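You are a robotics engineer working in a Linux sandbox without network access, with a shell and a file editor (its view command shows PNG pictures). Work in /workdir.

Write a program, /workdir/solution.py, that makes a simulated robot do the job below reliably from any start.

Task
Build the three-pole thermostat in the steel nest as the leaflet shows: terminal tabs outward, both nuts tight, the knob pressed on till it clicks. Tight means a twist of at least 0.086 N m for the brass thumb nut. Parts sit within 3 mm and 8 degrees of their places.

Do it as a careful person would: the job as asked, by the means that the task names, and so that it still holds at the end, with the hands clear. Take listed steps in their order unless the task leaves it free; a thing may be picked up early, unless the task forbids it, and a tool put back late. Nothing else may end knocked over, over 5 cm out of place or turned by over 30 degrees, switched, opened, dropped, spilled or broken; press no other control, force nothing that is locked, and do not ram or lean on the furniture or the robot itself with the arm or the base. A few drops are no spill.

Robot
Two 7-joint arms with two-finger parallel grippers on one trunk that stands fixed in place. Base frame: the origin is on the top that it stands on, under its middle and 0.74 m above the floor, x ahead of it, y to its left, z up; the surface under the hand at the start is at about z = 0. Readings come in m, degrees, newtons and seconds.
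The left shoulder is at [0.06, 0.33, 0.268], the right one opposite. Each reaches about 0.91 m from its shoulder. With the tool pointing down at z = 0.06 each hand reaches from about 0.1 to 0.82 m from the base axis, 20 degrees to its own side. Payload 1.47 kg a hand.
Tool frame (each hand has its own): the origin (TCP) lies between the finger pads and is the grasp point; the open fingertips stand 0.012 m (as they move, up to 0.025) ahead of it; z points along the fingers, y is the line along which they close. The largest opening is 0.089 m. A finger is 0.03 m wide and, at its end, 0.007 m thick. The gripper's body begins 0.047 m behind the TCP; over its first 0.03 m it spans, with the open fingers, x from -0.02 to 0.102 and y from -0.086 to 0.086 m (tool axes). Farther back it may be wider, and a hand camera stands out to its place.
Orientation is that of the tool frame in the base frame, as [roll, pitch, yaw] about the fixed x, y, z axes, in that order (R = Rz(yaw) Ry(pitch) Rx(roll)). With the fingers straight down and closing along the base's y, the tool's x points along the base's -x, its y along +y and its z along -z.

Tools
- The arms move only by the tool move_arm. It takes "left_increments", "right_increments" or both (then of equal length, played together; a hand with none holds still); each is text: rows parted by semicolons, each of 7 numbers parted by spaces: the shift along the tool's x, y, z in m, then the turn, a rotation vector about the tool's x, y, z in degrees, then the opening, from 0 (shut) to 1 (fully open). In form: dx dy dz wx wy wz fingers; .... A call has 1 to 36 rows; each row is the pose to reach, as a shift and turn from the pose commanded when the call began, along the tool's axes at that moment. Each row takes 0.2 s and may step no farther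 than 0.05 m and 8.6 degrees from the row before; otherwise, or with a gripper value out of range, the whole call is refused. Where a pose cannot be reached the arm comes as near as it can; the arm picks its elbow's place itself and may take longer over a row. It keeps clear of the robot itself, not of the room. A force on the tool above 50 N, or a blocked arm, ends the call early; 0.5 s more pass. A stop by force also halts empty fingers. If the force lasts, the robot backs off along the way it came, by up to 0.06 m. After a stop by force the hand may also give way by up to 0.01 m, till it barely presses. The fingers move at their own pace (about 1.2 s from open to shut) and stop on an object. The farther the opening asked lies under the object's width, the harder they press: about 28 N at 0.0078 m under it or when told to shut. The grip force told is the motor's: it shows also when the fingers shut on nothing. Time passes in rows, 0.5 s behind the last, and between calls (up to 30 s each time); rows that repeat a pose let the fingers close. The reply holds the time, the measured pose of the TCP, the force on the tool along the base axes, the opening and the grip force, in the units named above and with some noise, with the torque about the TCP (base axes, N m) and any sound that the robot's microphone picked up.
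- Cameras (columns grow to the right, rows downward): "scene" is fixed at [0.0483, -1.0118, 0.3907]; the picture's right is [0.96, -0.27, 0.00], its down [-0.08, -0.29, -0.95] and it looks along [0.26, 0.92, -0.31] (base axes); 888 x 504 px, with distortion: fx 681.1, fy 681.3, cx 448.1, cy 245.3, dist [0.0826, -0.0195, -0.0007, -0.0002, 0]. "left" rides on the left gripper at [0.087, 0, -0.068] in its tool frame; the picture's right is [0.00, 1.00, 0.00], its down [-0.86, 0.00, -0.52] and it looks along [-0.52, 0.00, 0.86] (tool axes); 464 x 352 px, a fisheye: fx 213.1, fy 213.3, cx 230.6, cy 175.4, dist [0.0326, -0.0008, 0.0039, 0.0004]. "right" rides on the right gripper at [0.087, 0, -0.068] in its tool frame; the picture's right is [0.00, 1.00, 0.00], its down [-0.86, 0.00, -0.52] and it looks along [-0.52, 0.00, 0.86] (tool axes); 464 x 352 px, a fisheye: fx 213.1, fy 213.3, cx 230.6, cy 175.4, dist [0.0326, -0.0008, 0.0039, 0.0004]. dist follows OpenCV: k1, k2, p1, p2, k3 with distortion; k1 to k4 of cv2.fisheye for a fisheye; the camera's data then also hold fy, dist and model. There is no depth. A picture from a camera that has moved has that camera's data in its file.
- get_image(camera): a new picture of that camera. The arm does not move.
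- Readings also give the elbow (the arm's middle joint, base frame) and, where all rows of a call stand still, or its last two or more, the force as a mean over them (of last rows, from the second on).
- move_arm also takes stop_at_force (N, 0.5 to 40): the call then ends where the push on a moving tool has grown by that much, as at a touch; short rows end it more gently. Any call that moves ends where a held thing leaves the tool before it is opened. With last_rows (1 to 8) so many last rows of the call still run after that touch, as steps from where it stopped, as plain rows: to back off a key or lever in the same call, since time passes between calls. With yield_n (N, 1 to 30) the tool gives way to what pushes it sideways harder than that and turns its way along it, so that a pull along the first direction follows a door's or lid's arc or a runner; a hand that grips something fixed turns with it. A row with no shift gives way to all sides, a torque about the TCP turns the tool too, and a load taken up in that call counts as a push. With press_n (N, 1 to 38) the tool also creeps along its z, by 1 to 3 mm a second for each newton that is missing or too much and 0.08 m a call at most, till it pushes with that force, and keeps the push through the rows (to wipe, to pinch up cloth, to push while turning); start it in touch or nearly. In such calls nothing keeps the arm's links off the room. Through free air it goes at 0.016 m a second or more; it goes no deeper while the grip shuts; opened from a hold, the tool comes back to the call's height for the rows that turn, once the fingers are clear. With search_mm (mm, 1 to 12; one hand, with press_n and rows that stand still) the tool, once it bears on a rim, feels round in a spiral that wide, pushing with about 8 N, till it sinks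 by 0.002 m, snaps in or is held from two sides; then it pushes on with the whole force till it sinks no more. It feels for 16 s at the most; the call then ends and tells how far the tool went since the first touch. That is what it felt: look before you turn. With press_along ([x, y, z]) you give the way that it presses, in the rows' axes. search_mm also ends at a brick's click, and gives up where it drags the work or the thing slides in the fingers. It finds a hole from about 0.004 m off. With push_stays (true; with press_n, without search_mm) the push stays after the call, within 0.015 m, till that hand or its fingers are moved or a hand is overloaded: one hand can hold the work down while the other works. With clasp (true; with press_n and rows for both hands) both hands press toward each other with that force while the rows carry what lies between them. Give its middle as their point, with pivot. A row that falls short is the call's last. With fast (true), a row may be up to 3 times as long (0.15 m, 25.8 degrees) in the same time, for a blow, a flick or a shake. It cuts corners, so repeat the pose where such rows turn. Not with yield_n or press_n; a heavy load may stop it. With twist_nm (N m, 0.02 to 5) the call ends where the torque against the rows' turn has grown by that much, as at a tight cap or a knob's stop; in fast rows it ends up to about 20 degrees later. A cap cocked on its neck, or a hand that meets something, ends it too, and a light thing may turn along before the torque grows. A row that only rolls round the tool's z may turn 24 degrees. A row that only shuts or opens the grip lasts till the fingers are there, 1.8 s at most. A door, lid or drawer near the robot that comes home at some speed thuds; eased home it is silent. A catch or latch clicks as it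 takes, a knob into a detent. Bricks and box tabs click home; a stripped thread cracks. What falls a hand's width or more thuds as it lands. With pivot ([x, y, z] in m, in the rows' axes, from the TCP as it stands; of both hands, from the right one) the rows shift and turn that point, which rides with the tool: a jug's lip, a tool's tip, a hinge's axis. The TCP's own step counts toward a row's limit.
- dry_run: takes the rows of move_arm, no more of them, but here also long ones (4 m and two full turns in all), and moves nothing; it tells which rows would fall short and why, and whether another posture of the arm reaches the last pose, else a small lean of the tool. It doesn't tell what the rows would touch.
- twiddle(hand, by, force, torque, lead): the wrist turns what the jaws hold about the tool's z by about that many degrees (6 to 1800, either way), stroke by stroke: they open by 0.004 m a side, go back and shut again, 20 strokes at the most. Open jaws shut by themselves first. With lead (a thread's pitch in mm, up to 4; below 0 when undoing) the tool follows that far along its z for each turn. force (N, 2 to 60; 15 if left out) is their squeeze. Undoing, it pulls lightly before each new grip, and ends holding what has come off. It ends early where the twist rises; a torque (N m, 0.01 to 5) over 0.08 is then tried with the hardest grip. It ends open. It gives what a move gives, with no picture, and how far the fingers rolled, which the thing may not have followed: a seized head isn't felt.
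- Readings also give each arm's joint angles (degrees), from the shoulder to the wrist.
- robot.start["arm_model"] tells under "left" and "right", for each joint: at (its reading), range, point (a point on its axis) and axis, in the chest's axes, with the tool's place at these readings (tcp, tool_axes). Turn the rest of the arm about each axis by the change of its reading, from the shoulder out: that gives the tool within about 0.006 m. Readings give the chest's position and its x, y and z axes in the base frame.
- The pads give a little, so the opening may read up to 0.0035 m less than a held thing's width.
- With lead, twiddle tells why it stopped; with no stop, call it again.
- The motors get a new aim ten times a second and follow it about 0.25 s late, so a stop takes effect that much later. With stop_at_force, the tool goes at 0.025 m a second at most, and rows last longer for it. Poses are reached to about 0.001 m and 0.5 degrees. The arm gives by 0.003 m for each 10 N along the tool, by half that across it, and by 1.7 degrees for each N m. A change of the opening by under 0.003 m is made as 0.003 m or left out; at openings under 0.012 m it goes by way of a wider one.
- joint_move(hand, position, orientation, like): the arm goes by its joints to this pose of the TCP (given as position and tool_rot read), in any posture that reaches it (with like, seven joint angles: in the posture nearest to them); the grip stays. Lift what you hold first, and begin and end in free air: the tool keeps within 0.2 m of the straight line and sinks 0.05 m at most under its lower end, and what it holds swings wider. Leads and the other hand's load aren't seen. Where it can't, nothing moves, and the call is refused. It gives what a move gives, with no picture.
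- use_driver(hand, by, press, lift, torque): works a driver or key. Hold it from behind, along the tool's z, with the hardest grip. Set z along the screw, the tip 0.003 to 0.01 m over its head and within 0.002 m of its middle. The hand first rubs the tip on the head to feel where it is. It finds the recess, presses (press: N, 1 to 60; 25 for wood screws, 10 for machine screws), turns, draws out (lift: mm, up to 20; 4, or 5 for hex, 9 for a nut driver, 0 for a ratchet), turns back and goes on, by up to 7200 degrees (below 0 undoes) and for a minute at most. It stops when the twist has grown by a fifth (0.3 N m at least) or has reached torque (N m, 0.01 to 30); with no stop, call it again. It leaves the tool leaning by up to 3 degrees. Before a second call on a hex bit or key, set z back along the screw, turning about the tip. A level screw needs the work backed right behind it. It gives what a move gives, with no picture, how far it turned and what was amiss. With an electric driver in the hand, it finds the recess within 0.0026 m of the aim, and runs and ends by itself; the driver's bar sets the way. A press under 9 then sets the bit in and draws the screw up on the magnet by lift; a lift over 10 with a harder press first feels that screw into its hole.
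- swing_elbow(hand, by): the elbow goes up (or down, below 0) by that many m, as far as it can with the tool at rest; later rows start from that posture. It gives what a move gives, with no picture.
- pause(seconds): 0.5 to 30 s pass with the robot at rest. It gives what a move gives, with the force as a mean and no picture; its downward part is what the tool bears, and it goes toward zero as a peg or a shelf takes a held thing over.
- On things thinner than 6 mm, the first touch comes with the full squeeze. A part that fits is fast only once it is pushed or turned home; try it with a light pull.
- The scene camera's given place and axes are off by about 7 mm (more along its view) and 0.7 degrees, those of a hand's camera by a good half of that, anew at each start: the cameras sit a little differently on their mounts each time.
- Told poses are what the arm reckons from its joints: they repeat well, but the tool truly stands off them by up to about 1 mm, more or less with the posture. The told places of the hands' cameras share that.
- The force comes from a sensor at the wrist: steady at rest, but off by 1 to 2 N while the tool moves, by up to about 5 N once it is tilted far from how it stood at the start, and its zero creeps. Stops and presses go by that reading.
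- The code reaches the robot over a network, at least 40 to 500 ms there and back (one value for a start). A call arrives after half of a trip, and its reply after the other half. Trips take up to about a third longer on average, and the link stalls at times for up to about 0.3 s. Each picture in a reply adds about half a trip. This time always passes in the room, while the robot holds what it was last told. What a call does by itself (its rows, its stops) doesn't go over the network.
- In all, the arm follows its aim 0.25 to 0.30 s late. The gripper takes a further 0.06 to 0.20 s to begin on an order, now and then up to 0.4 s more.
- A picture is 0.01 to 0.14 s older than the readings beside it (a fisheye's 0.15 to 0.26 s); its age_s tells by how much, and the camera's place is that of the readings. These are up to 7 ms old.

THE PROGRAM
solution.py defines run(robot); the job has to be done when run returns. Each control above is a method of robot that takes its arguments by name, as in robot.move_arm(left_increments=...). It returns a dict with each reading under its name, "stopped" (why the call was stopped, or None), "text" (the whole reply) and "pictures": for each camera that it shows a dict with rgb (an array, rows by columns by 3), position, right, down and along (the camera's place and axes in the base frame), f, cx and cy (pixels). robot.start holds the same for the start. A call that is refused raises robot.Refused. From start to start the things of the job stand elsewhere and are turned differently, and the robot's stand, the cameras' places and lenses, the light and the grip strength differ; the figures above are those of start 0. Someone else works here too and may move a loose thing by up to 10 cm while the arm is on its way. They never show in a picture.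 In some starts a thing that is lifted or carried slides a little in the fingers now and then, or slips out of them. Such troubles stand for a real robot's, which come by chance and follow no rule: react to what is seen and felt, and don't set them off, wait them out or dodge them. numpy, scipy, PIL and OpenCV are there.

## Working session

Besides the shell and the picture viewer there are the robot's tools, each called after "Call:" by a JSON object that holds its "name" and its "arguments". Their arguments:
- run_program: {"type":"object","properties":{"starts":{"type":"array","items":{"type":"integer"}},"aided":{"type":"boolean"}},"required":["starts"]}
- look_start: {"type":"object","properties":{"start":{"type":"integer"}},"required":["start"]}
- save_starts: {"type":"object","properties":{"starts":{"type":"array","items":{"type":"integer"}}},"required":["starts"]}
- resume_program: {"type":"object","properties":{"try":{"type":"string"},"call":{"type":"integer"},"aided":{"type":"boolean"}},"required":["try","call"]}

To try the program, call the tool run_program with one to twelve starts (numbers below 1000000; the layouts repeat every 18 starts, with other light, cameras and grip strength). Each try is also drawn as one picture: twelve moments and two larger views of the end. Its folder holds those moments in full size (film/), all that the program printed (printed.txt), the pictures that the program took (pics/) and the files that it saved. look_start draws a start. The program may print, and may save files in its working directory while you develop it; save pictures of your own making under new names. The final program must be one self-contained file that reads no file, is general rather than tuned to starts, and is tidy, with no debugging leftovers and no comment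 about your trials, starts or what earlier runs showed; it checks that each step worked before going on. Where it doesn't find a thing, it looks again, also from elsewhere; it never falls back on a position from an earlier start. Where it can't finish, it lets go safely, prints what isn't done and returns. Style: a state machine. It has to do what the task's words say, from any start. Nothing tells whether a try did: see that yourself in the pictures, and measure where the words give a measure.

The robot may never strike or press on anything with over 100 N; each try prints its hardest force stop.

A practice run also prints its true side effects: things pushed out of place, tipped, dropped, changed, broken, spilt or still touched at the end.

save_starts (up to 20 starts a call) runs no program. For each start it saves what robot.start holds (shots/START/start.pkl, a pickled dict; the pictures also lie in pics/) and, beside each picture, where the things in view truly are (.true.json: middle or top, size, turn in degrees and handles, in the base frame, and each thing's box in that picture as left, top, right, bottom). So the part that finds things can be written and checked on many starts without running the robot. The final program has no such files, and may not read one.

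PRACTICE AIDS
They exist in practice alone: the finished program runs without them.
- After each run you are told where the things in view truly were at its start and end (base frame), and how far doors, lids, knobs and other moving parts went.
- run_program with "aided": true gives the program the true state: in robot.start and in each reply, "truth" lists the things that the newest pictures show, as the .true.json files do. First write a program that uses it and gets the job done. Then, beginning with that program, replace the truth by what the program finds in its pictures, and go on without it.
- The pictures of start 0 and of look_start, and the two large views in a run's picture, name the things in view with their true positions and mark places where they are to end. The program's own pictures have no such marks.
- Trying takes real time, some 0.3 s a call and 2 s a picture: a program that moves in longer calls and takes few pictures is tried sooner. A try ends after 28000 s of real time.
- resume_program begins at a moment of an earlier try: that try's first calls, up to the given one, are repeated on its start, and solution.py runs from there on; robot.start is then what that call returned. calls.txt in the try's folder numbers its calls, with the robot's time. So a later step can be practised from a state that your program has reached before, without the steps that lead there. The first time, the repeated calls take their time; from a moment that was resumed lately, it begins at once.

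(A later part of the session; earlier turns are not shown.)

```bash
cd /workdir/dev; cat kinds.py arm.py space.py
```

```text
from find import *

NEST = Kind("nest", nest_model(), 180)
TRAYS = Kind("blue tray", tray_model("blue", 168, 134), 180), Kind("yellow tray", tray_model("yellow", 168, 114), 180)
BODY = Kind("body", body_model(), 180)
TERMINAL = Kind("terminal", terminal_model(), 360, 6, "blue", ((35, 0), (90, 90), (90, 180), (90, 270), (138, 0)))
BRIDGE = Kind("bridge", bridge_model(), 180, 3, "yellow", ((49, 0), (90, 90), (147, 0)))
YOKE = Kind("yoke", yoke_model(), 180)
CAPSULE = Kind("capsule", capsule_model(), 360)
BRACKET = Kind("bracket", bracket_model(), 180)
NUT = Kind("nut", nut_model(), 0, 2, rests=((90, 0),))
KNOB = Kind("knob", knob_model(), 0, rests=((107, 0),))
PARTS = (BODY, TERMINAL, BRIDGE, YOKE, CAPSULE, BRACKET, NUT, KNOB)
from kinds import *
from devlog import *

FULL_OPENING = 88.9
FREE_STEP, CARRYING_STEP = 35.0, 16.0
GIVE = 0.5


class Trouble(Exception):
    """Something did not go as planned."""


class Link:
    """The robot, its newest readings and what it has heard."""

    def __init__(self, robot):
        self.robot, self.latest, self.sounds = robot, robot.start, []

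    def call(self, control, **arguments):
        """Use one of the robot's controls; returns why it was stopped, or None."""
        try:
            self.latest = getattr(self.robot, control)(**arguments)
        except self.robot.Refused as refusal:
            raise Trouble(f"{control} was refused: {refusal}") from None
        self.sounds += [line for line in self.latest["text"].splitlines() if line.startswith("heard")]
        log_call(self, control, arguments)  #dev
        return self.latest["stopped"]

    def heard(self, sound):
        return any(sound in line for line in self.sounds)


def apart(a, b):
    """The distance and the angle between two poses."""
    twist = to_twist(inv(a) @ b)
    return np.linalg.norm(twist[:3]), np.linalg.norm(twist[3:])


def line(start, end, step):
    """Evenly spaced poses that lead from the start to the end."""
    distance, angle = apart(start, end)
    count, twist = int(max(distance / step, angle / 7)) + 1, to_twist(inv(start) @ end)
    return [start @ from_twist(twist * k / count) for k in range(1, count + 1)]


class Arm:
    """One arm with its gripper and camera. 'load' is the thing it holds, posed in the tool's frame."""

    def __init__(self, link, name):
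        start = link.robot.start
        self.link, self.name, self.first_picture = link, name, start["pictures"][name]
        self.chain = Chain(start["arm_model"][name], np.array(start["chest position"]) * 1000)
        u, _, vt = np.linalg.svd(np.array([self.first_picture[axis] for axis in ("right", "down", "along")]).T)
        self.mount = inv(self.pose) @ frame(np.array(self.first_picture["position"]) * 1000, rotation=u @ vt)
        self.aim, self.opening, self.load = self.pose, FULL_OPENING, None
        self.column, self.rest, self.parked = column_model(*self.chain.shoulder), self.joints, True

    def reading(self, key):
        return np.array(self.link.latest[f"{self.name}_{key}"], float)

    @property
    def pose(self):
        turn = Rotation.from_euler("xyz", self.reading("tool_rot"), degrees=True)
        return frame(self.reading("position") * 1000, rotation=turn.as_matrix())

    @property
    def joints(self):
        return self.reading("joint angles")

    @property
    def width(self):
        return float(self.reading("gripper_width")) * 1000

    @property
    def force(self):
        return self.reading("wrist_force")

    def limbs(self, joints):
        """The upper arm, the forearm and the wrist as solids."""
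        links, points = self.chain.links(joints), self.chain.points
        elbow, wrist, flange = (apply(links[j], points[j]) for j in (3, 4, 6))
        shoulder = points[0] + 170 * unit(elbow - points[0])
        return [rod("unknown", 130, shoulder, elbow + 60 * unit(elbow - shoulder)),
                rod("unknown", 140, elbow, wrist + 45 * unit(wrist - elbow)), rod("unknown", 130, wrist, flange)]

    def solids(self, joints):
        return self.column + self.limbs(joints) + placed(hand_volume(FULL_OPENING), self.chain.forward(joints))

    def follow(self, poses, **options):
        """Play the poses as rows; returns why the motion was stopped, or None."""
        for first in range(0, len(poses), 22):
            rows, before = poses[first:first + 22], self.aim
            numbers = [[*(to_twist(inv(before) @ T) / (1000, 1000, 1000, 1, 1, 1)), self.opening / FULL_OPENING]
                       for T in rows]
            text = ";".join(" ".join(f"{value:.5f}" for value in row) for row in numbers)
            stopped = self.link.call("move_arm", **{f"{self.name}_increments": text}, **options)
            if stopped and "row's line" not in stopped:
                self.aim = self.pose
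                return stopped
            if stopped or "press_n" in options:
                way = unit((rows[-1] - before)[:3, 3]) if stopped else before[:3, 2]
                self.aim = frame(way * (way @ (self.pose - before)[:3, 3])) @ before
                return stopped
            self.aim = rows[-1]
            if apart(before, self.aim)[0] > 3:
                self.track()
        return None

    def track(self):
        """Rows count from the commanded pose, which is not told: keep the idea of it near the readings."""
        distance, angle = apart(self.aim, self.pose)
        gain = 0.3 if distance < 2.2 and angle < 1.5 else 1.0
        self.aim = self.aim @ from_twist(gain * to_twist(inv(self.aim) @ self.pose))

    def move(self, poses):
        """Play the poses through free air and come to rest."""
        stopped = self.follow(poses + poses[-1:] * 2)
        if stopped:
            raise Trouble(stopped)

    def go(self, target):
        self.move(line(self.aim, target, CARRYING_STEP if self.load else FREE_STEP))

    def feel(self, target, force, step=1.5):
        """Move slowly to the target, or till the push has grown by the force; tells whether it touched."""
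        return self.follow(line(self.aim, target, step) + [target], stop_at_force=force) is not None

    def press(self, force):
        """Push along the fingers for a moment and ease off again; returns the pose under the push."""
        self.follow([self.aim] * 4, press_n=force)
        pushed, eased = self.pose, self.aim
        self.aim = eased @ frame(GIVE * force * Z)
        self.follow([eased] * 2)
        return pushed

    def grip(self, opening):
        self.opening = float(np.clip(opening, 0, FULL_OPENING))
        self.follow([self.aim] * 3)

    def use(self, control, **arguments):
        """Use a control that leaves the hand at a pose of its own choosing."""
        stopped = self.link.call(control, hand=self.name, **arguments)
        self.aim = self.pose
        return stopped

    def swing(self, target, posture):
        """Take up a posture at the target, if the robot knows a way there."""
        angles = Rotation.from_matrix(target[:3, :3]).as_euler("xyz", degrees=True)
        try:
            stopped = self.use("joint_move", position=(target[:3, 3] / 1000).tolist(), orientation=angles.tolist(),
                               like=posture.tolist())
        except Trouble:
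            return
        if stopped:
            raise Trouble(stopped)
        self.aim = target
        self.track()

    def view_of(self, picture):
        return View(picture, self.pose, self.mount, finger_model(self.width) + knuckle_model(self.width))

    def look(self):
        reply = self.link.robot.get_image(camera=self.name)
        view = self.view_of(reply["pictures"][self.name])
        keep(view, self, reply.get("truth"))  #dev
        return view

    def calibrate(self, background):
        """Find how the camera sits on its mount from the fingers' outline at three openings."""
        views, twist = [], np.zeros(6)
        for opening in (FULL_OPENING, 56, 24):
            self.grip(opening)
            views.append((self.look(), self.width))
        for reach in (14, 10, 7, 5, 4, 3, 2, 2):
            levers, measures = [], []
            for view, width in views:
                view.pose, view.hand = view.tool @ self.mount @ from_twist(twist), placed(knuckle_model(width), view.tool)
                edges = visible_edges(view, placed(finger_model(width), view.tool), background)
                measures.append(measure(view, edges, reach))
                levers.append(-leverage(edges, view.pose))
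            offset, weight = np.hstack(measures)
            twist += robust_step(np.vstack(levers), offset, weight, (4, 4, 4, 0.3, 0.3, 0.3), twist, 0.25 * reach)
        log("cal", self.name, twist, np.mean((abs(offset) < 1) & (weight > 0.1)), len(offset))  #dev
        if np.mean((abs(offset) < 1) & (weight > 0.1)) < 0.7:
            raise Trouble(f"the {self.name} camera does not show the fingers clearly")
        self.mount = self.mount @ from_twist(twist)
        views[-1][0].hand += placed(finger_model(self.width), self.pose)
        return views[-1][0]
from arm import *

ROLLS = np.arange(-170.0, 171.0)
ROOMY, PASSING = 12.0, np.array([7, 5, -10, -5])
LEVELS = (52, 100, 135, 200, 280)


def posture_cost(q):
    """How awkward each posture is: a swung elbow, a twisted forearm, a joint near its end."""
    beyond = np.stack([abs(q[:, 0]) - 100, q[:, 3] - 155, 55 - q[:, 3], abs(q[:, 6]) - 135])
    return 0.3 * (abs(q[:, 2]) + abs(q[:, 4])) + np.maximum(beyond, 0).sum(0)


class Space:
    """The points that one arm has to keep clear of: those of the things closely, and nowhere beneath them;
    those of the furniture, the other arm and its own column with a margin each."""

    def __init__(self, arm, things, furniture, other_arm, leeway=0.0):
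        overhang = things[things[:, 2] > 50][::2]
        self.things = np.concatenate([things] + [overhang - depth * Z for depth in (15, 30, 45)])
        self.obstacles = (self.things, 0), (furniture, 14), (other_arm, 55), (surface(arm.column, 18.0), 7)
        self.arm, self.leeway, self.known = arm, leeway, {}

    def room(self, solids):
        """The room between the solids and each sort of obstacle, beyond its margin."""
        reach = np.array([abs(s.pose[:3, :3]) @ s.half for s in solids]) + ROOMY
        middles = np.array([s.pose[:3, 3] for s in solids])
        low, high, rooms = (middles - reach).min(0), (middles + reach).max(0), []
        for points, margin in self.obstacles:
            near = points[np.all((points > low - margin) & (points < high + margin), axis=1)]
            rooms.append(gaps(solids, near, ROOMY + margin).min() - margin if len(near) else ROOMY)
        return np.array(rooms)

    def limb_room(self, joints):
        limbs = self.arm.limbs(joints)
        return np.minimum(self.room(limbs), (lowest(limbs), 99, 99, 99)) + (0, 0, 0, 18)

    def posture(self, tool):
        """The easiest joint angles for the tool's pose that keep the limbs clear, with their cost."""
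        key = tool.round(2).tobytes()
            self.known[key] = self.easiest(self.arm.chain.postures(tool, ROLLS))

    def easiest(self, q):
        q = q[(abs(q[:, 2]) < 100) & (abs(q[:, 4]) < 110) & (q[:, 3] > 36) & (q[:, 3] < 172) & (abs(q[:, 6]) < 160)]
        for _ in range(6):
            if not len(q):
                break
            costs = posture_cost(q)
            best = q[np.argmin(costs)]
            if self.limb_room(best).min() > -self.leeway:
                return best, costs.min()
            q = q[abs(q - best).max(1) > 14]
        return None, np.inf

    def cost(self, tool, opening, rise):
        """How awkward it is to work at this pose and to come down to it from a height; infinite if impossible."""
        hand = placed(hand_volume(opening), tool)
        joints, cost = self.posture(tool)
        room = self.room(hand).min() if np.isfinite(cost) and lowest(hand[:2]) > 0 and lowest(hand[2:]) > 2 else -1
        above = raised(tool, rise)
        if room < 0.3 or self.posture(above)[0] is None or self.room(placed(hand_volume(opening), above)).min() < 0:
            return np.inf, joints
        return cost + 2.5 * (ROOMY - room), joints

    def sweep(self, start, end):
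        """Closely spaced postures on the way from one to another."""
        poses = self.arm.chain.forward(np.linspace(start, end, 9))
        distance, angle = 8 * np.max([apart(a, b) for a, b in zip(poses, poses[1:])], axis=0)
        return np.linspace(start, end, int(max(distance / CARRYING_STEP, angle / 6.5)) + 2)

    def room_at(self, joints, hand):
        """The room round the hand and the limbs in a posture, and how low the hand reaches."""
        solids = placed(hand, self.arm.chain.forward(joints))
        return np.minimum(self.room(solids), self.limb_room(joints)), lowest(solids)

    def is_free(self, postures, hand, margins=PASSING):
        """Whether the way keeps the margins and stays above the loose things; it may be as tight as its ends."""
        for room, height in (self.room_at(joints, hand) for joints in (postures[0], postures[-1])):
            margins = np.minimum(margins, room - 2 + (99 * (height < LEVELS[2] - 8), 0, 0, 0))
        way = (self.room_at(joints, hand) for a, b in zip(postures, postures[1:]) for joints in self.sweep(a, b))
        return all(np.all(room >= margins) and height > LEVELS[0] - 10 for room, height in way)

    def stops_over(self, tool, hand):
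        """Poses straight above the tool's from which it may travel, with their postures, the lowest first."""
        rises = sorted({max(0.0, level - lowest(placed(hand, tool))) for level in LEVELS})
        stops = [(raised(tool, rise), self.posture(raised(tool, rise))[0]) for rise in rises]
        if tool is self.arm.aim and rises[0] == 0:
            stops[0] = tool, self.arm.joints
        return [stop for stop in stops if stop[1] is not None]

    def route(self, goal, hand):
        """The stops of a free way from above the hand to above the goal, if need be with the hand drawn in."""
        pairs = list(product(self.stops_over(self.arm.aim, hand), self.stops_over(goal, hand)))
        pairs.sort(key=lambda pair: pair[0][0][2, 3] + pair[1][0][2, 3] + 0.5 * abs(pair[0][0][2, 3] - pair[1][0][2, 3]))
        foot = self.arm.chain.shoulder * (1, 1, 0)
        for hub in (None, (370, 300), (370, 180), (280, 360)):
            for first, last in pairs:
                hubs = [pointing_down(foot + hub[0] * unit(T[:3, 3] * (1, 1, 0) - foot) + hub[1] * Z,
                                      yaw_of(T @ frame(rotation=rot(X, 180.0)))) for T, _ in (first, last) if hub]
                stops = [first, *((T, self.posture(T)[0]) for T in hubs), last]
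                if all(q is not None for _, q in stops) and self.is_free([q for _, q in stops], hand):
                    return zip(*stops)
        raise Trouble(f"no free way for the {self.arm.name} hand")

    def travel(self, goal, opening):
        """Take the hand up, across and down to the goal, with the fingers at the opening when it is there."""
        arm = self.arm
        hand = hand_volume(arm.width) + (arm.load.solids if arm.load else hand_volume(opening))
        route, postures = self.route(goal, hand)
        log("route", arm.name, *[T[:3, 3].round() for T in route], postures[-1].round())  #dev
        arm.parked = False
        if apart(route[0], arm.aim)[0] >= 1:
            arm.go(route[0])
        arm.opening = opening
        way = np.concatenate([self.sweep(a, b)[1:] for a, b in zip(postures, postures[1:])])
        poses = [*arm.chain.forward(way)[:-1:1 if arm.load else 2], route[-1]]
        arm.move([T for a, b in zip([arm.aim] + poses, poses) for T in line(a, b, 48.0)])
        if apart(arm.pose, route[-1])[0] > 4 or abs(arm.joints - postures[-1]).max() > 30:
            log("posture off by", (arm.joints - postures[-1]).round(), apart(arm.pose, route[-1]))  #dev
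            if self.is_free([arm.joints, postures[-1]], hand, PASSING + 4):
                arm.swing(route[-1], postures[-1])
        if apart(arm.aim, goal)[0] > 1.5:
            arm.go(goal)
        distance, angle = apart(arm.pose, goal)
        if distance > 4 or angle > 3:
            raise Trouble(f"the {arm.name} hand does not get there")
```

```bash
cd /workdir/dev; cat steps.py; sed -n 1,230p bench.py
```

```text
from space import *

Grip = namedtuple("Grip", "yaws width tip x shift", defaults=(0.0, 0.0))
Grip.__doc__ = "The fingers close along y, turned by a yaw, 'tip' above the foot; the pads stand aside by the shift."
ACROSS, ALONG, ALL_ROUND = (0, 180), (90, 270), tuple(range(0, 360, 15))
PINCH_SLACK = 9.0

Step = namedtuple("Step", "name kind base seat entry grip release short", defaults=(0.0,))
Step.__doc__ = """One part to fit. Its seat is given in the frame of the base, the part that takes it. The last
'entry' millimetres of its way down are guided, and the fingers may have to let go 'short' of the seat."""

SPARE_GRIPS = {
    BODY: [Grip(ALONG, 82, 4), *(Grip(ALL_ROUND, 8.5, 32, PILLAR_X * side) for side in SIDES)],
    TERMINAL: [Grip(ACROSS, 10, 10), Grip(ALONG, 10, 6)],
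    BRIDGE: [Grip(ACROSS, 14, 23), Grip(ALONG, 12, 16)],
    YOKE: [Grip(ACROSS, 24, 2, shift=10 * side) for side in SIDES],
    CAPSULE: [Grip(ALL_ROUND, 32.4, 8.5)],
    BRACKET: [Grip(ALL_ROUND, 6, 16)],
    NUT: [Grip(ALL_ROUND, 16, 2.5, shift=8 * side) for side in SIDES],
    KNOB: [Grip(ALL_ROUND, 28, 13)],
}


def leaflet_steps():
    steps = [Step("switch body", BODY, NEST, frame((0, 0, NEST_TOP)), 7, Grip(ACROSS, 54, 6), 10)]
    for x, y in product((-1, 1, 0), SIDES):
        grip = Grip(ACROSS, 10, 10, shift=7 * x * y) if x else Grip(ACROSS, 10, 12.5)
        seat = frame((PITCH * x, PITCH * y, POCKET_FLOOR), 90 + 90 * y)
        steps.append(Step(f"terminal {len(steps)}", TERMINAL, BODY, seat, 7, grip, 3.5, 0 if x else 4.5))
    for number, x in enumerate((0, 1, -1), 1):
        seat = frame((PITCH * x, 0, POCKET_FLOOR))
        steps.append(Step(f"bridge {number}", BRIDGE, BODY, seat, 7, Grip(ACROSS, 14, 23, shift=5 * x), 3.5))
    steps += [Step("yoke", YOKE, BODY, frame((0, 0, 39)), 33, Grip(ACROSS, 24, 2), 8),
              Step("capsule", CAPSULE, YOKE, frame((0, 0, 5)), 4, Grip(ACROSS, 32.4, 8.5), 6),
              Step("bracket", BRACKET, BODY, frame((0, 0, 56)), 10, Grip(ACROSS, 40, 2), 8)]
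    for number, x in enumerate(SIDES, 1):
        steps.append(Step(f"nut {number}", NUT, BRACKET, frame((PILLAR_X * x, 0, 8)), 8, Grip(ALL_ROUND, 16, 2.5), 8, 4.9))
    return steps + [Step("knob", KNOB, BRACKET, frame((0, 0, 19.7)), 12, Grip(ALL_ROUND, 28, 6), 10, 1.8)]


def tool_for(grip, yaw, lean=0.0):
    """The tool's pose in the part's frame. A leaning finger takes the part with its lower corner."""
    height = grip.tip + 5.5 * abs(np.sin(np.radians(lean)))
    tip = pointing_down(grip.x * X + grip.shift * rot(Z, yaw % 180) @ X + height * Z, yaw, lean)
    return tip @ frame((11 * np.sign(lean), 0, -fingertip(grip.width)))


def jaw_faces(solid):
    """The pairs of faces by which a solid can be pinched: a frame with y across them, and the half sizes in it."""
    if solid.shape == "box":
        return [(np.roll(solid.pose[:3, :3], k, axis=1), np.roll(solid.half, k)) for k in range(3)]
    R, (radius, _, half_height) = solid.pose[:3, :3], solid.half
    level = np.degrees(np.arctan2(R[2, 1], R[2, 0]))
    sides = [(R @ rot(Z, level + turn), np.array([2.5, radius, half_height])) for turn in (0, 45, 90, 135)]
    return sides + [(R @ rot(X, 90.0), np.array([0.7 * radius, half_height, 0.7 * radius]))]


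def releases(thing, tool):
    """How the part may be put down out of this grip, as (cost, tool's rotation): upright, less tilted or as it is."""
    tilt, held, options = tilt_of(thing.pose), inv(tool) @ thing.pose, []
    for lean in range(-40, 76, 5):
        turned = pointing_down((0, 0, 0), yaw_of(tool @ frame(rotation=rot(X, 180.0))), lean)
        after, change = tilt_of(turned @ held), apart(tool, turned)[1]
        if after <= thing.kind.steady_tilt:
            options.append((40 * after / thing.kind.steady_tilt + max(0, lean - 55), turned))
        elif after < min(tilt - 55, 115):
            options.append((80 + after / 2 + max(0, lean - 55), turned))
        elif change < 2.6 or lean == 0:
            options.append((250 + change, turned))
    return options


def pinches(thing, obstacles, floor):
    """Grips on a fallen part: their cost, the tool's pose, the width and the part's rotation when it is put down."""
    shifts = np.array(list(product(range(-20, 21), [0], range(-10, 17))), float)
    for (R, half), side, lean in product(jaw_faces(thing.solids[0]), SIDES, range(-40, 71, 10)):
        across, width = side * R[:, 1], 2 * half[1]
        if abs(across[2]) > 0.65 or not 5 < width < FULL_OPENING - PINCH_SLACK:
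            continue
        across = unit(across * (1, 1, abs(across[2]) > 0.12))
        down = unit(across[2] * across - Z)
        tip = frame(thing.solids[0].pose[:3, 3], rotation=np.stack([np.cross(across, down), across, down], 1) @ rot(Y, lean))
        tool, hand = tip @ frame((0, 0, -fingertip(width))), hand_volume(width + PINCH_SLACK)
        face = (square_grid(0, 4, 2 / 9)[..., [0, 2, 1]] * half).reshape(-1, 3) @ R.T @ tip[:3, :3] - shifts[:, None]
        area = 4 * half[0] * half[2]
        bite = area * np.clip(np.minimum(14 - abs(face[..., 0]), -1 - face[..., 2]) / 2, 0, 1).mean(1)
        bite *= (1 - np.linalg.norm(shifts - 5 * Z, axis=1) / 200) / min(20, 0.7 * area)
        bite[lowest(placed(hand, tool)) + shifts @ tool[2, :3] < floor + 0.5] = 0
        own = surface(thing.solids[1:], 2.0)
        own = own[abs(apply(inv(tool), own)[:, 1]) > width / 2 + 0.5]
        for solids, points in ((hand_volume(width), np.concatenate([own + k * down for k in (0, 4, 8)])), (hand, obstacles)):
            points = apply(inv(tool), points[gaps(placed(solids[:6], tool), points, 28) < 28])
            usable = np.flatnonzero(bite >= 1)
            room = gaps(solids[:6], (points - shifts[usable, None]).reshape(-1, 3), 1).reshape(len(usable), len(points))
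            bite[usable[room.min(1, initial=1) < 0.8]] = 0
        for cost, turned in releases(thing, tool):
            below = apply(turned @ inv(tool), thing.cloud)[:, 2].min() + 0.5 - lowest(placed(hand, turned))
            bites = np.where(shifts @ turned[2, :3] > below, bite, 0)
            if bites.max() >= 1:
                cost += abs(lean) / 4 + 60 * abs(across[2]) + 60 / min(bites.max(), 3)
                yield cost, tool @ frame(shifts[np.argmax(bites)]), width, (turned @ inv(tool) @ thing.pose)[:3, :3]


STEPS = leaflet_steps()


def step_for(kind):
    return next(step for step in STEPS if step.kind is kind)
from steps import *
from scipy.spatial import KDTree

CLEAR, UPSET_RADIUS = 0.85, 200.0

Plan = namedtuple("Plan", "cost arm thing grip hold opening goal turn")
Plan.__doc__ = """How a thing is taken ('hold' is the tool's pose in its frame) and the pose that it is brought to.
'turn' is its yaw in its seat, or None if the goal is a place on the mat."""


def is_near(places, others, distance):
    """Whether the place, or each of the places, lies within the distance of any of the others."""
    offsets = places[..., None, :2] - np.reshape(others, (-1, 3))[:, :2]
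    return np.any(np.linalg.norm(offsets, axis=-1) < distance, axis=-1)


def leaflet_probes():
    """The leaflet's lower margin and the mat before it and beside its corners."""
    slope, x = np.array([0, np.cos(np.radians(55)), np.sin(np.radians(55))]), np.linspace(-1, 1, 24)
    groups = [(np.outer(200 * x, X) + 9 * slope, MATERIALS.index("paper"), 1), (np.outer(200 * x, X) - 9 * Y, MAT, 1)]
    for side in SIDES:
        groups += [(np.outer(201 * side + 3 * x, X) + np.outer(12 + 6 * x, slope), MATERIALS.index("paper"), 0.4),
                   (np.outer(221 * side + 4 * x, X) + np.outer(-1 + 0 * x, Y), MAT, 0.4)]
    return Probes(groups)


def find_nest(views):
    found = []
    for view in views:
        scan = Scan(view, [])
        found += [scan.examine(NEST, pose, []) for pose in scan.candidates(NEST, [], 800)]
    return max((thing for thing in found if thing.score > SURE), key=lambda thing: thing.score, default=None)


def find_leaflet(views, nest):
    """The nest's pose with its y toward the leaflet, and the leaflet's pose; None if that is not seen."""
    probes, scans, best = leaflet_probes(), [Scan(view, []) for view in views], (0.7, None)
    places = np.array(list(product(np.arange(-180, 181, 6), np.arange(140, 301, 5), [0])), float)
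    for half_turn, yaw in product((0, 180), (-5, -2.5, 0, 2.5, 5)):
        turned = nest.pose @ frame(yaw=half_turn)
        points = apply(turned, places[:, None] + probes.points @ rot(Z, yaw).T)
        likeness, seen = np.stack([scan.read(points, probes.material) for scan in scans], axis=1)
        scores = probes.score((likeness * seen).sum(0) / np.maximum(seen.sum(0), 1), seen.any(0))
        if scores.max() > best[0]:
            best = scores.max(), (turned, turned @ frame(places[np.argmax(scores)], yaw))
    log("leaflet", best[0], best[1] and to_twist(inv(best[1][0]) @ best[1][1]))  #dev
    return best[1]


def find_load(view, load, width, others):
    """Where the held thing is; it may have slid down in the fingers."""
    about, slack = view.tool @ frame((0, 0, fingertip(width) - 3)), (0.3, 0.3, 2, 0.2, 0.7, 0.5)
    fits = {slide: fit([view], load.kind.solids, raised(view.tool @ load.pose, -slide), slack, others, about, (6, 4, 3, 2, 2))
            for slide in (0, 4, 8)}
    return fits[max(fits, key=lambda slide: fits[slide].quality - 0.02 * slide)]


class Bench:
    """What is known of the bench: the furniture, the assembly so far and the loose things."""

    def __init__(self, arms):
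        self.arms, self.assembly, self.loose = arms, [], []
        self.furniture, self.furniture_cloud = [], np.zeros((0, 3))
        self.furnish(mast_model())
        self.spots, self.seen_from = np.zeros((0, 3)), np.zeros(0)
        self.shunned, self.upsets, self.inspected = [], [], []

    def furnish(self, solids):
        self.furniture += solids
        self.furniture_cloud = surface(self.furniture, 18.0)

    def lay_out(self, nest_pose, leaflet_pose):
        """Take in where the nest and the furniture stand, and list the spots where a part might lie."""
        self.assembly = [Thing(NEST, nest_pose)]
        self.furnish(placed(leaflet_model(), leaflet_pose) + placed(board_model(), nest_pose))
        spots = apply(nest_pose, list(product(np.arange(-600, 601, 40), np.arange(-400, 401, 40), [8])))
        reach = np.min([np.linalg.norm((spots - arm.chain.shoulder)[:, :2], axis=1) for arm in self.arms], axis=0)
        free = gaps(self.fixed_solids, spots, 30) > 14
        self.spots = spots[free & (reach < 880) & (spots[:, 0] > -30)]
        self.seen_from = np.full(len(self.spots), np.inf)
        for arm in self.arms:
            arm.rest, arm.parked = self.resting_posture(arm), False

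    def resting_posture(self, arm):
        """A posture in which the arm waits, drawn in and away from the nest."""
        shoulder, options = arm.chain.shoulder, []
        space = Space(arm, self.nest.cloud, self.furniture_cloud, self.other(arm).chain.shoulder[None])
        for outward, turn, height in product(range(-30, 51, 10), (0, 90, -90), (300, 370)):
            bearing = outward * np.sign(shoulder[1])
            tool = pointing_down(shoulder * (1, 1, 0) + 280 * rot(Z, bearing) @ X + height * Z, bearing + turn)
            cost, joints = space.cost(tool, FULL_OPENING, 0)
            x, y, _ = apply(inv(self.nest.pose), tool[:3, 3])
            cost += abs(turn) / 30 + height / 20 - outward / 3 + max(0, 400 - np.hypot(x, y)) / 3
            options.append((cost if y < 340 else np.inf, joints))
        cost, joints = min(options, key=lambda option: option[0])
        return joints if np.isfinite(cost) else arm.joints

    @property
    def nest(self):
        return self.assembly[0]

    @property
    def fixed_solids(self):
        return self.furniture + solids_of(self.assembly) + [solid for arm in self.arms for solid in arm.column]

    @property
    def trays(self):
        return [thing for thing in self.loose if thing.kind in TRAYS]

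    @property
    def wanted(self):
        return [kind for kind in PARTS if len(self.fitted(kind)) < kind.count]

    def fitted(self, kind):
        return [thing for thing in self.assembly if thing.kind is kind]

    def other(self, arm):
        return self.arms[1 - self.arms.index(arm)]

    def space(self, arm, without=None, travelling=False):
        """The room for an arm to work in while the other rests, or to travel in now, clear above the assembly."""
        clouds, other = [thing.cloud for thing in self.assembly + self.loose if thing is not without], self.other(arm)
        if travelling:
            top = max(thing.cloud[:, 2].max() for thing in self.assembly)
            clouds.append(surface(placed([box("unknown", span(110), span(110), (0, top))], self.nest.pose), 9.0))
        limbs = surface(other.solids(other.joints if travelling else other.rest), 25.0)
        return Space(arm, np.concatenate(clouds), self.furniture_cloud, limbs, 8.0 * travelling)

    def seat(self, step):
        """Where the step's part is to sit, also if what takes it is still to come."""
        bases = self.fitted(step.base)
        return (bases[0].pose if bases else self.seat(step_for(step.base))) @ step.seat

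    def from_nest(self, places):
        return np.linalg.norm((places - self.nest.place)[..., :2], axis=-1)

    def take_away(self, taken):
        """Strike a thing off the list, and whatever else was thought to lie in its place."""
        self.loose = [thing for thing in self.loose if thing.kind in TRAYS or gaps(taken.solids, thing.cloud, 5).min() > 0]

    def forget(self, place, radius):
        """Count the spots round a place as not yet seen."""
        self.seen_from[is_near(self.spots, [place], radius)] = np.inf

    def upset(self, place):
        """Note that things round this place may have fallen over."""
        self.upsets.append(place)
        self.inspected.clear()
        self.forget(place, UPSET_RADIUS)

    def doubts(self, thing):
        """Whether a part needs a look from several sides before it is taken."""
        return not thing.score or (thing.score < CLEAR and thing.kind in PARTS and not thing.fallen and
                                   is_near(thing.place, self.upsets, UPSET_RADIUS) and not is_near(thing.place, self.inspected, 6))

    def is_missing(self, kind):
        return len(self.fitted(kind)) + sum(thing.kind is kind and not self.doubts(thing) for thing in self.loose) < kind.count

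    def suspects(self, kind):
        """The doubtful things that might be a missing part of this kind."""
        return [thing for thing in self.loose if self.doubts(thing) and self.is_missing(kind)
                and thing.kind.solids[0].material == kind.solids[0].material]

    def take_in(self, arm, view, expected=None):
        """Bring the list of loose things up to date with a view; returns the expected one as it shows there."""
        self.loose = [thing for thing in self.loose if thing is not expected]
        held, other = placed(arm.load.solids, view.tool) if arm.load else [], self.other(arm)
        in_the_way = other.solids(other.joints) + held
        scan = Scan(view, self.fixed_solids + in_the_way + solids_of([thing for thing in self.loose if thing.fallen]))
        reach = min(500.0, 2.0 * view.eye[2])
        seen = np.all([scan.shows(self.spots + 22 * offset, reach) for offset in (X, Y, -X, -Y)], axis=0)
        self.seen_from[seen] = np.minimum(self.seen_from, np.linalg.norm(self.spots - view.eye, axis=1))[seen]
        self.merge(scan, TRAYS, [], reach)
        scan.cover([solid for tray in self.trays for solid in tray.solids[1:]])
        self.loose = [thing for thing in self.loose if thing.kind in TRAYS or thing.kind in self.wanted]
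        found = self.merge(scan, self.wanted, self.trays, reach)
        shown = expected and self.find_again(scan, expected, found)
        if self.upsets:
            self.add_patches(view, in_the_way, reach)
        return shown

    def find_again(self, scan, expected, found):
        for thing in found:
            if np.linalg.norm(thing.place - expected.place) < 0.5 * expected.kind.radius + 10:
                return thing if thing.kind is expected.kind else None
        thing = scan.examine(expected.kind, expected.pose, self.trays)
        log("second look", show([thing]), thing.info)  #dev
        if thing.score < 0.8 * SURE:
            return None
        self.loose.append(thing)
        return thing

    def add_patches(self, view, in_the_way, reach):
        """List whatever looks like a missing part and is not known yet, as a doubtful thing."""
        parts = [thing for thing in self.loose if thing.kind in PARTS]
        scan = Scan(view, self.furniture + in_the_way + solids_of([thing for thing in parts if not self.doubts(thing)]))
        for kind in filter(self.is_missing, self.wanted):
            for place in scan.patches(kind, self.trays + self.assembly, reach):
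                known = self.inspected + [apply(thing.pose, thing.kind.middle) for thing in self.loose if thing.kind in PARTS]
                if is_near(place, self.spots, 110) and not is_near(place, known, 0.5 * kind.radius + 5):
                    self.loose.append(Thing(kind, frame(place), 0.0))

    def study(self, suspect, views):
        """Replace a doubtful thing by what the views show at its place."""
        spot, supports = suspect.place, self.trays + self.assembly
        self.loose = [thing for thing in self.loose
                      if thing.kind in TRAYS or thing.fallen or not is_near(thing.place, [spot], 6 + 8 * self.doubts(thing))]
        others = solids_of([thing for thing in self.loose if thing.kind in PARTS and not self.doubts(thing)])
        kinds = [kind for kind in self.wanted if kind.solids[0].material == suspect.kind.solids[0].material]
        thing = views and find_anyhow([Scan(view, others) for view in views], kinds, spot, supports, others + solids_of(supports))
        log("studied", show([suspect]), len(views), thing and (show([thing]), tilt_of(thing.pose).round(), apply(thing.pose, thing.kind.middle)))  #dev
        if not thing or thing.score < 0.55:
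            self.inspected.append(spot)
            self.loose += [suspect] * (suspect.score > 0.75)
            return
        floor = floor_under(thing.place[None], self.trays)[0][0]
        thing.fallen, thing.pixel = tilt_of(thing.pose) > 6.5 or thing.place[2] > floor + 3, 0.7
        if not thing.fallen:
            thing.pose = frame((*apply(thing.pose, thing.kind.middle)[:2], floor), yaw_of(thing.pose))
        self.take_away(thing)
        self.loose.append(thing)
        self.inspected.append(thing.place)

    def still_lies(self, thing, view):
        """Whether the view shows the fallen thing in its place, which is then corrected; if not, it becomes doubtful."""
        others = solids_of([other for other in self.loose + self.assembly if other is not thing and other.score])
        found = fit([view], thing.kind.solids, thing.pose, (1, 1, 0.01, 0.01, 0.01, 1), others, reaches=(4, 3, 2, 2))
        log("lies", to_twist(inv(frame(thing.place)) @ found.pose @ inv(thing.pose) @ frame(thing.place)), found.quality, found.count)  #dev
        if found.quality < 0.45:
            self.loose.remove(thing)
```

```bash
cd /workdir/dev; sed -n 231,420p bench.py
```

```text
            self.suspect(thing.kind, thing.pose)
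        thing.pose = found.pose
        return found.quality >= 0.45

    def suspect(self, kind, pose):
        """List a doubtful thing where a part in this pose would come to rest."""
        place = np.array([*apply(pose, kind.middle)[:2], max(0, apply(pose, kind.cloud)[:, 2].min())])
        self.loose.append(Thing(kind, frame(place), 0.0))

    def merge(self, scan, kinds, trays, reach):
        """Drop the things that the scan belies and add those that it shows anew or more finely."""
        old = {thing: scan.colour(thing, trays) for thing in self.loose if thing.kind in kinds and not thing.fallen}
        belied = [thing for thing, colour in old.items() if colour < 0.33 and scan.shows(thing.cloud, reach).mean() > 0.7]
        self.loose = [thing for thing in self.loose if thing not in belied]
        found = scan.things(kinds, trays, reach)
        for new in found:
            rivals = [thing for thing in self.loose if thing in old and (thing.kind is new.kind and new.kind in TRAYS or
                      gaps(thing.solids, new.cloud, 5).min() < 1)]
            if all(new.score > thing.score * (new.pixel / thing.pixel) ** 0.5 - 0.12 or old[thing] < 0.45 for thing in rivals):
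                self.loose = [thing for thing in self.loose if thing not in rivals] + [new]
        return [thing for thing in found if thing in self.loose]

    def register(self, view, base, others):
        """How far off the assembly stands in this view; the base part's own play is taken up as well."""
        solids = solids_of(self.assembly)
        whole = fit([view], solids, frame(), (2, 2, 0.5, 0.15, 0.15, 1), others, frame(base.place))
        if whole.quality < 0.4:
            raise Trouble("the assembly does not look as it should")
        rest = placed(solids_of([thing for thing in self.assembly if thing is not base]), whole.pose) + others
        part = fit([view], base.kind.solids, whole.pose @ base.pose, (0.3, 0.3, 0.1, 0.02, 0.02, 0.3), rest, reaches=(3, 2, 2))
        log("register", to_twist(inv(frame(base.place)) @ whole.pose @ frame(base.place)), whole.quality, whole.count, "base", to_twist(inv(whole.pose @ base.pose) @ part.pose), part.quality, part.count)  #dev
        if base is not self.nest:
            base.pose = inv(whole.pose) @ part.pose
        return whole.pose

    def next_spot(self, hint):
        """The spot nearest to the hint that has not been seen well, and a height to look at it from."""
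        if not np.any(self.seen_from > 320):
            self.forget(hint, np.inf)
        closely = is_near(self.spots, self.upsets, UPSET_RADIUS) | np.all(self.seen_from <= 470)
        unseen = self.seen_from > np.where(closely, 320, 470)
        nearest = np.argmin(np.where(unseen, np.linalg.norm(self.spots - hint, axis=1), np.inf))
        self.seen_from[is_near(self.spots, [self.spots[nearest]], 60)] = 320
        return self.spots[nearest], 160 if closely[nearest] else 250

    def over_nest(self, arm, height):
        """A pose over the empty nest, with the fingers closing along its length if they can."""
        space, options = self.space(arm), []
        for yaw in range(0, 360, 15):
            tool = self.nest.pose @ pointing_down(10 * rot(Z, yaw) @ X + height * Z, yaw)
            cost, joints = space.cost(tool, FULL_OPENING, 0)
            if np.isfinite(cost) and not self.is_shunned(arm, tool):
                options.append((cost + self.effort(arm, tool, joints) + abs(wrap(yaw - 90, 180)), tool))
        if not options:
            raise Trouble(f"the {arm.name} hand does not reach the nest")
        return min(options, key=lambda option: option[0])[1]

    def is_shunned(self, arm, tool):
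        """Whether the arm has already failed at this pose."""
        return any(arm is other and np.linalg.norm((tool - pose)[:2, 3]) < 25 and apart(tool, pose)[1] < 12
                   for other, pose in self.shunned)

    def effort(self, arm, tool, joints):
        """The cost of getting an arm from where it is to a posture."""
        change = np.linalg.norm(tool[:2, 3] - arm.pose[:2, 3]) / 30 + apart(tool, arm.pose)[1] / 12
        crossing = max(0, -tool[1, 3] * np.sign(arm.chain.shoulder[1]) - 120) / 8
        return min(change, 15) + abs(joints[6] - arm.joints[6]) / 30 + crossing + 15 * arm.parked

    def viewpoint(self, spot, height, turn=0.0):
        """An arm and a pose from which it sees the spot well, or None."""
        for leans in ((0,), (25, -20), (45,)):
            options = []
            for arm in self.arms:
                space = self.space(arm)
                for yaw, lean in product(np.arange(0, 360, 30.0) + turn, leans):
                    tool = pointing_down(spot, yaw, lean) @ frame((0, 0, -height))
                    cost, joints = space.cost(tool, FULL_OPENING, 0)
                    if np.isfinite(cost) and not self.is_shunned(arm, tool):
                        options.append((cost + self.effort(arm, tool, joints), arm, tool))
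            if options:
                return min(options, key=lambda option: option[0])[1:]
        return None

    def close_up(self, spot, eyes):
        """An arm and a pose from which it sees the spot from near by and from another side than the eyes, or None."""
        options = []
        for arm in self.arms:
            space = self.space(arm)
            for yaw, lean, distance in product(range(0, 360, 20), (-20, 0), (65, 120)):
                tool = pointing_down(spot + 5 * Z, yaw, lean) @ frame((0, 0, -distance))
                cost, joints = space.cost(tool, FULL_OPENING, 0)
                turn = min([120] + [abs(wrap(yaw - np.degrees(np.arctan2(*(eye - spot)[1::-1])))) for eye in eyes])
                if np.isfinite(cost) and turn > 30 and not self.is_shunned(arm, tool):
                    options.append((cost + 2 * self.effort(arm, tool, joints) + lean + distance - turn, arm, tool))
        return min(options, key=lambda option: option[0])[1:] if options else None

    def picks(self, thing, grips, leans):
        """All ways to take the thing, as plans that lack their goal."""
        for arm in self.arms:
            space = self.space(arm, without=thing)
            for grip, lean in product(grips, leans):
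                for yaw, (slack, extra) in product(grip.yaws, ((14, 0), (7, 15))):
                    hold, opening = tool_for(grip, yaw, lean), min(grip.width + slack, FULL_OPENING)
                    tool = thing.pose @ hold
                    if self.is_shunned(arm, tool) or lean and gaps(placed(hand_volume(opening), hold), thing.kind.cloud, 5).min() < 0.3:
                        continue
                    cost, joints = space.cost(tool, opening, max(60, thing.kind.height + 25 - grip.tip))
                    if np.isfinite(cost):
                        cost += extra + abs(lean) + self.effort(arm, tool, joints)
                        yield Plan(cost, arm, thing, grip, hold, opening, None, None), joints, space

    def plan(self, step, things):
        """The best plan for one of the things: to its seat if that can be done, else to a handier place."""
        standing, fallen = ([thing for thing in things if thing.fallen == flag] for flag in (False, True))
        for plans in ((self.plan_to_seat(step, thing) for thing in standing if thing.kind is step.kind),
                      (self.plan_to_shift(step if thing.kind is step.kind else step_for(thing.kind), thing) for thing in standing),
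                      map(self.plan_to_right, fallen)):
            plans = [plan for plan in plans if plan]
            if plans:
                return min(plans, key=lambda plan: plan.cost - 60 * plan.thing.score)
        return None

    def plan_to_seat(self, step, thing):
        """The easiest way to take the thing and seat it in the same grip, or None."""
        seat, plans = self.seat(step), []
        for turn in range(0, 360, step.kind.period or 90):
            grip = step.grip._replace(shift=step.grip.shift * np.cos(np.radians(turn)))
            for plan, joints, space in self.picks(thing, [grip], (0,)):
                yaw = turn if step.kind.period else turn + yaw_of(pointing_down(Z, 0) @ inv(plan.hold))
                goal = seat @ frame(yaw=yaw)
                cost, end = space.cost(raised(goal @ plan.hold, step.short + 1), grip.width + step.release, 80)
                if np.isfinite(cost) and not self.is_shunned(plan.arm, goal @ plan.hold):
                    cost += plan.cost + abs(end[6] - joints[6]) / 12 + 20 * (turn % 180 > 0)
                    plans.append(plan._replace(cost=cost, goal=goal, turn=yaw))
        return min(plans, key=lambda plan: plan.cost, default=None)

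    def plan_to_shift(self, step, thing):
        """The easiest way to take the thing anyhow and put it where it can be taken properly, or None."""
        for leans in ((0,), (15, -15, 30, -30), (45, -42)):
            picks = [plan for plan, _, _ in self.picks(thing, [step.grip], leans)]
            picks += [plan._replace(cost=plan.cost + 25) for plan, _, _ in self.picks(thing, SPARE_GRIPS[thing.kind], leans)]
            for plan in sorted(picks, key=lambda plan: plan.cost)[:4]:
                for goal in self.free_places(plan, thing.pose[:3, :3]):
                    loose, self.loose = self.loose, [other for other in self.loose if other is not thing]
                    onward, self.loose = self.plan_to_seat(step, Thing(thing.kind, goal)), loose
                    if onward:
                        return plan._replace(goal=goal)
        return None

    def plan_to_right(self, thing):
        """The easiest way to take a fallen thing and put it on the bare mat, upright if that can be done; or None."""
        spaces, options = [self.space(arm, without=thing) for arm in self.arms], []
        floor = floor_under(thing.place[None], self.trays)[0][0]
        for (cost, tool, width, rotation), space in product(pinches(thing, spaces[0].things, floor), spaces):
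            grip, arm = Grip(ALL_ROUND, width, 0), space.arm
            awkward, joints = space.cost(tool, width + PINCH_SLACK, 50)
            if np.isfinite(awkward) and not self.is_shunned(arm, tool):
                cost += awkward / 2 + self.effort(arm, tool, joints)
                options.append((Plan(cost, arm, thing, grip, inv(thing.pose) @ tool, width + PINCH_SLACK, None, None), rotation))
        for plan, rotation in sorted(options, key=lambda option: option[0].cost)[:12]:
            for goal in self.free_places(plan, rotation):
                return plan._replace(goal=goal)
        return None

    def free_places(self, plan, rotation):
        """Poses on the bare mat, the handiest first, in which the plan's grip can put its thing down."""
        kind, space = plan.thing.kind, self.space(plan.arm, without=plan.thing)
        spots = self.spots[np.isfinite(self.seen_from)] * (1, 1, 0)
        obstacles = np.concatenate([space.things, surface(self.fixed_solids, 18.0)])
        room = KDTree(obstacles[obstacles[:, 2] < 250, :2]).query(spots[:, :2])[0] - kind.radius
        room[self.from_nest(spots) < 110 + kind.radius] = 0
        costs = np.linalg.norm(spots - plan.thing.place, axis=1) + self.from_nest(spots)
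        costs += 3 * abs(np.linalg.norm((spots - plan.arm.chain.shoulder)[:, :2], axis=1) - 450) - 8 * np.minimum(room, 60)
        for spot in spots[np.argsort(np.where(room > 25, costs, np.inf))[:min(8, np.sum(room > 25))]]:
            goals = [kind.resting(spot, rot(Z, turn) @ rotation) for turn in range(-135, 181, 45)]
            options = [(space.cost(goal @ plan.hold, plan.opening, 70)[0] + apart(goal, plan.thing.pose)[1] / 10, goal) for goal in goals]
            yield from (goal for cost, goal in sorted(options, key=lambda option: option[0]) if cost < 75)
```

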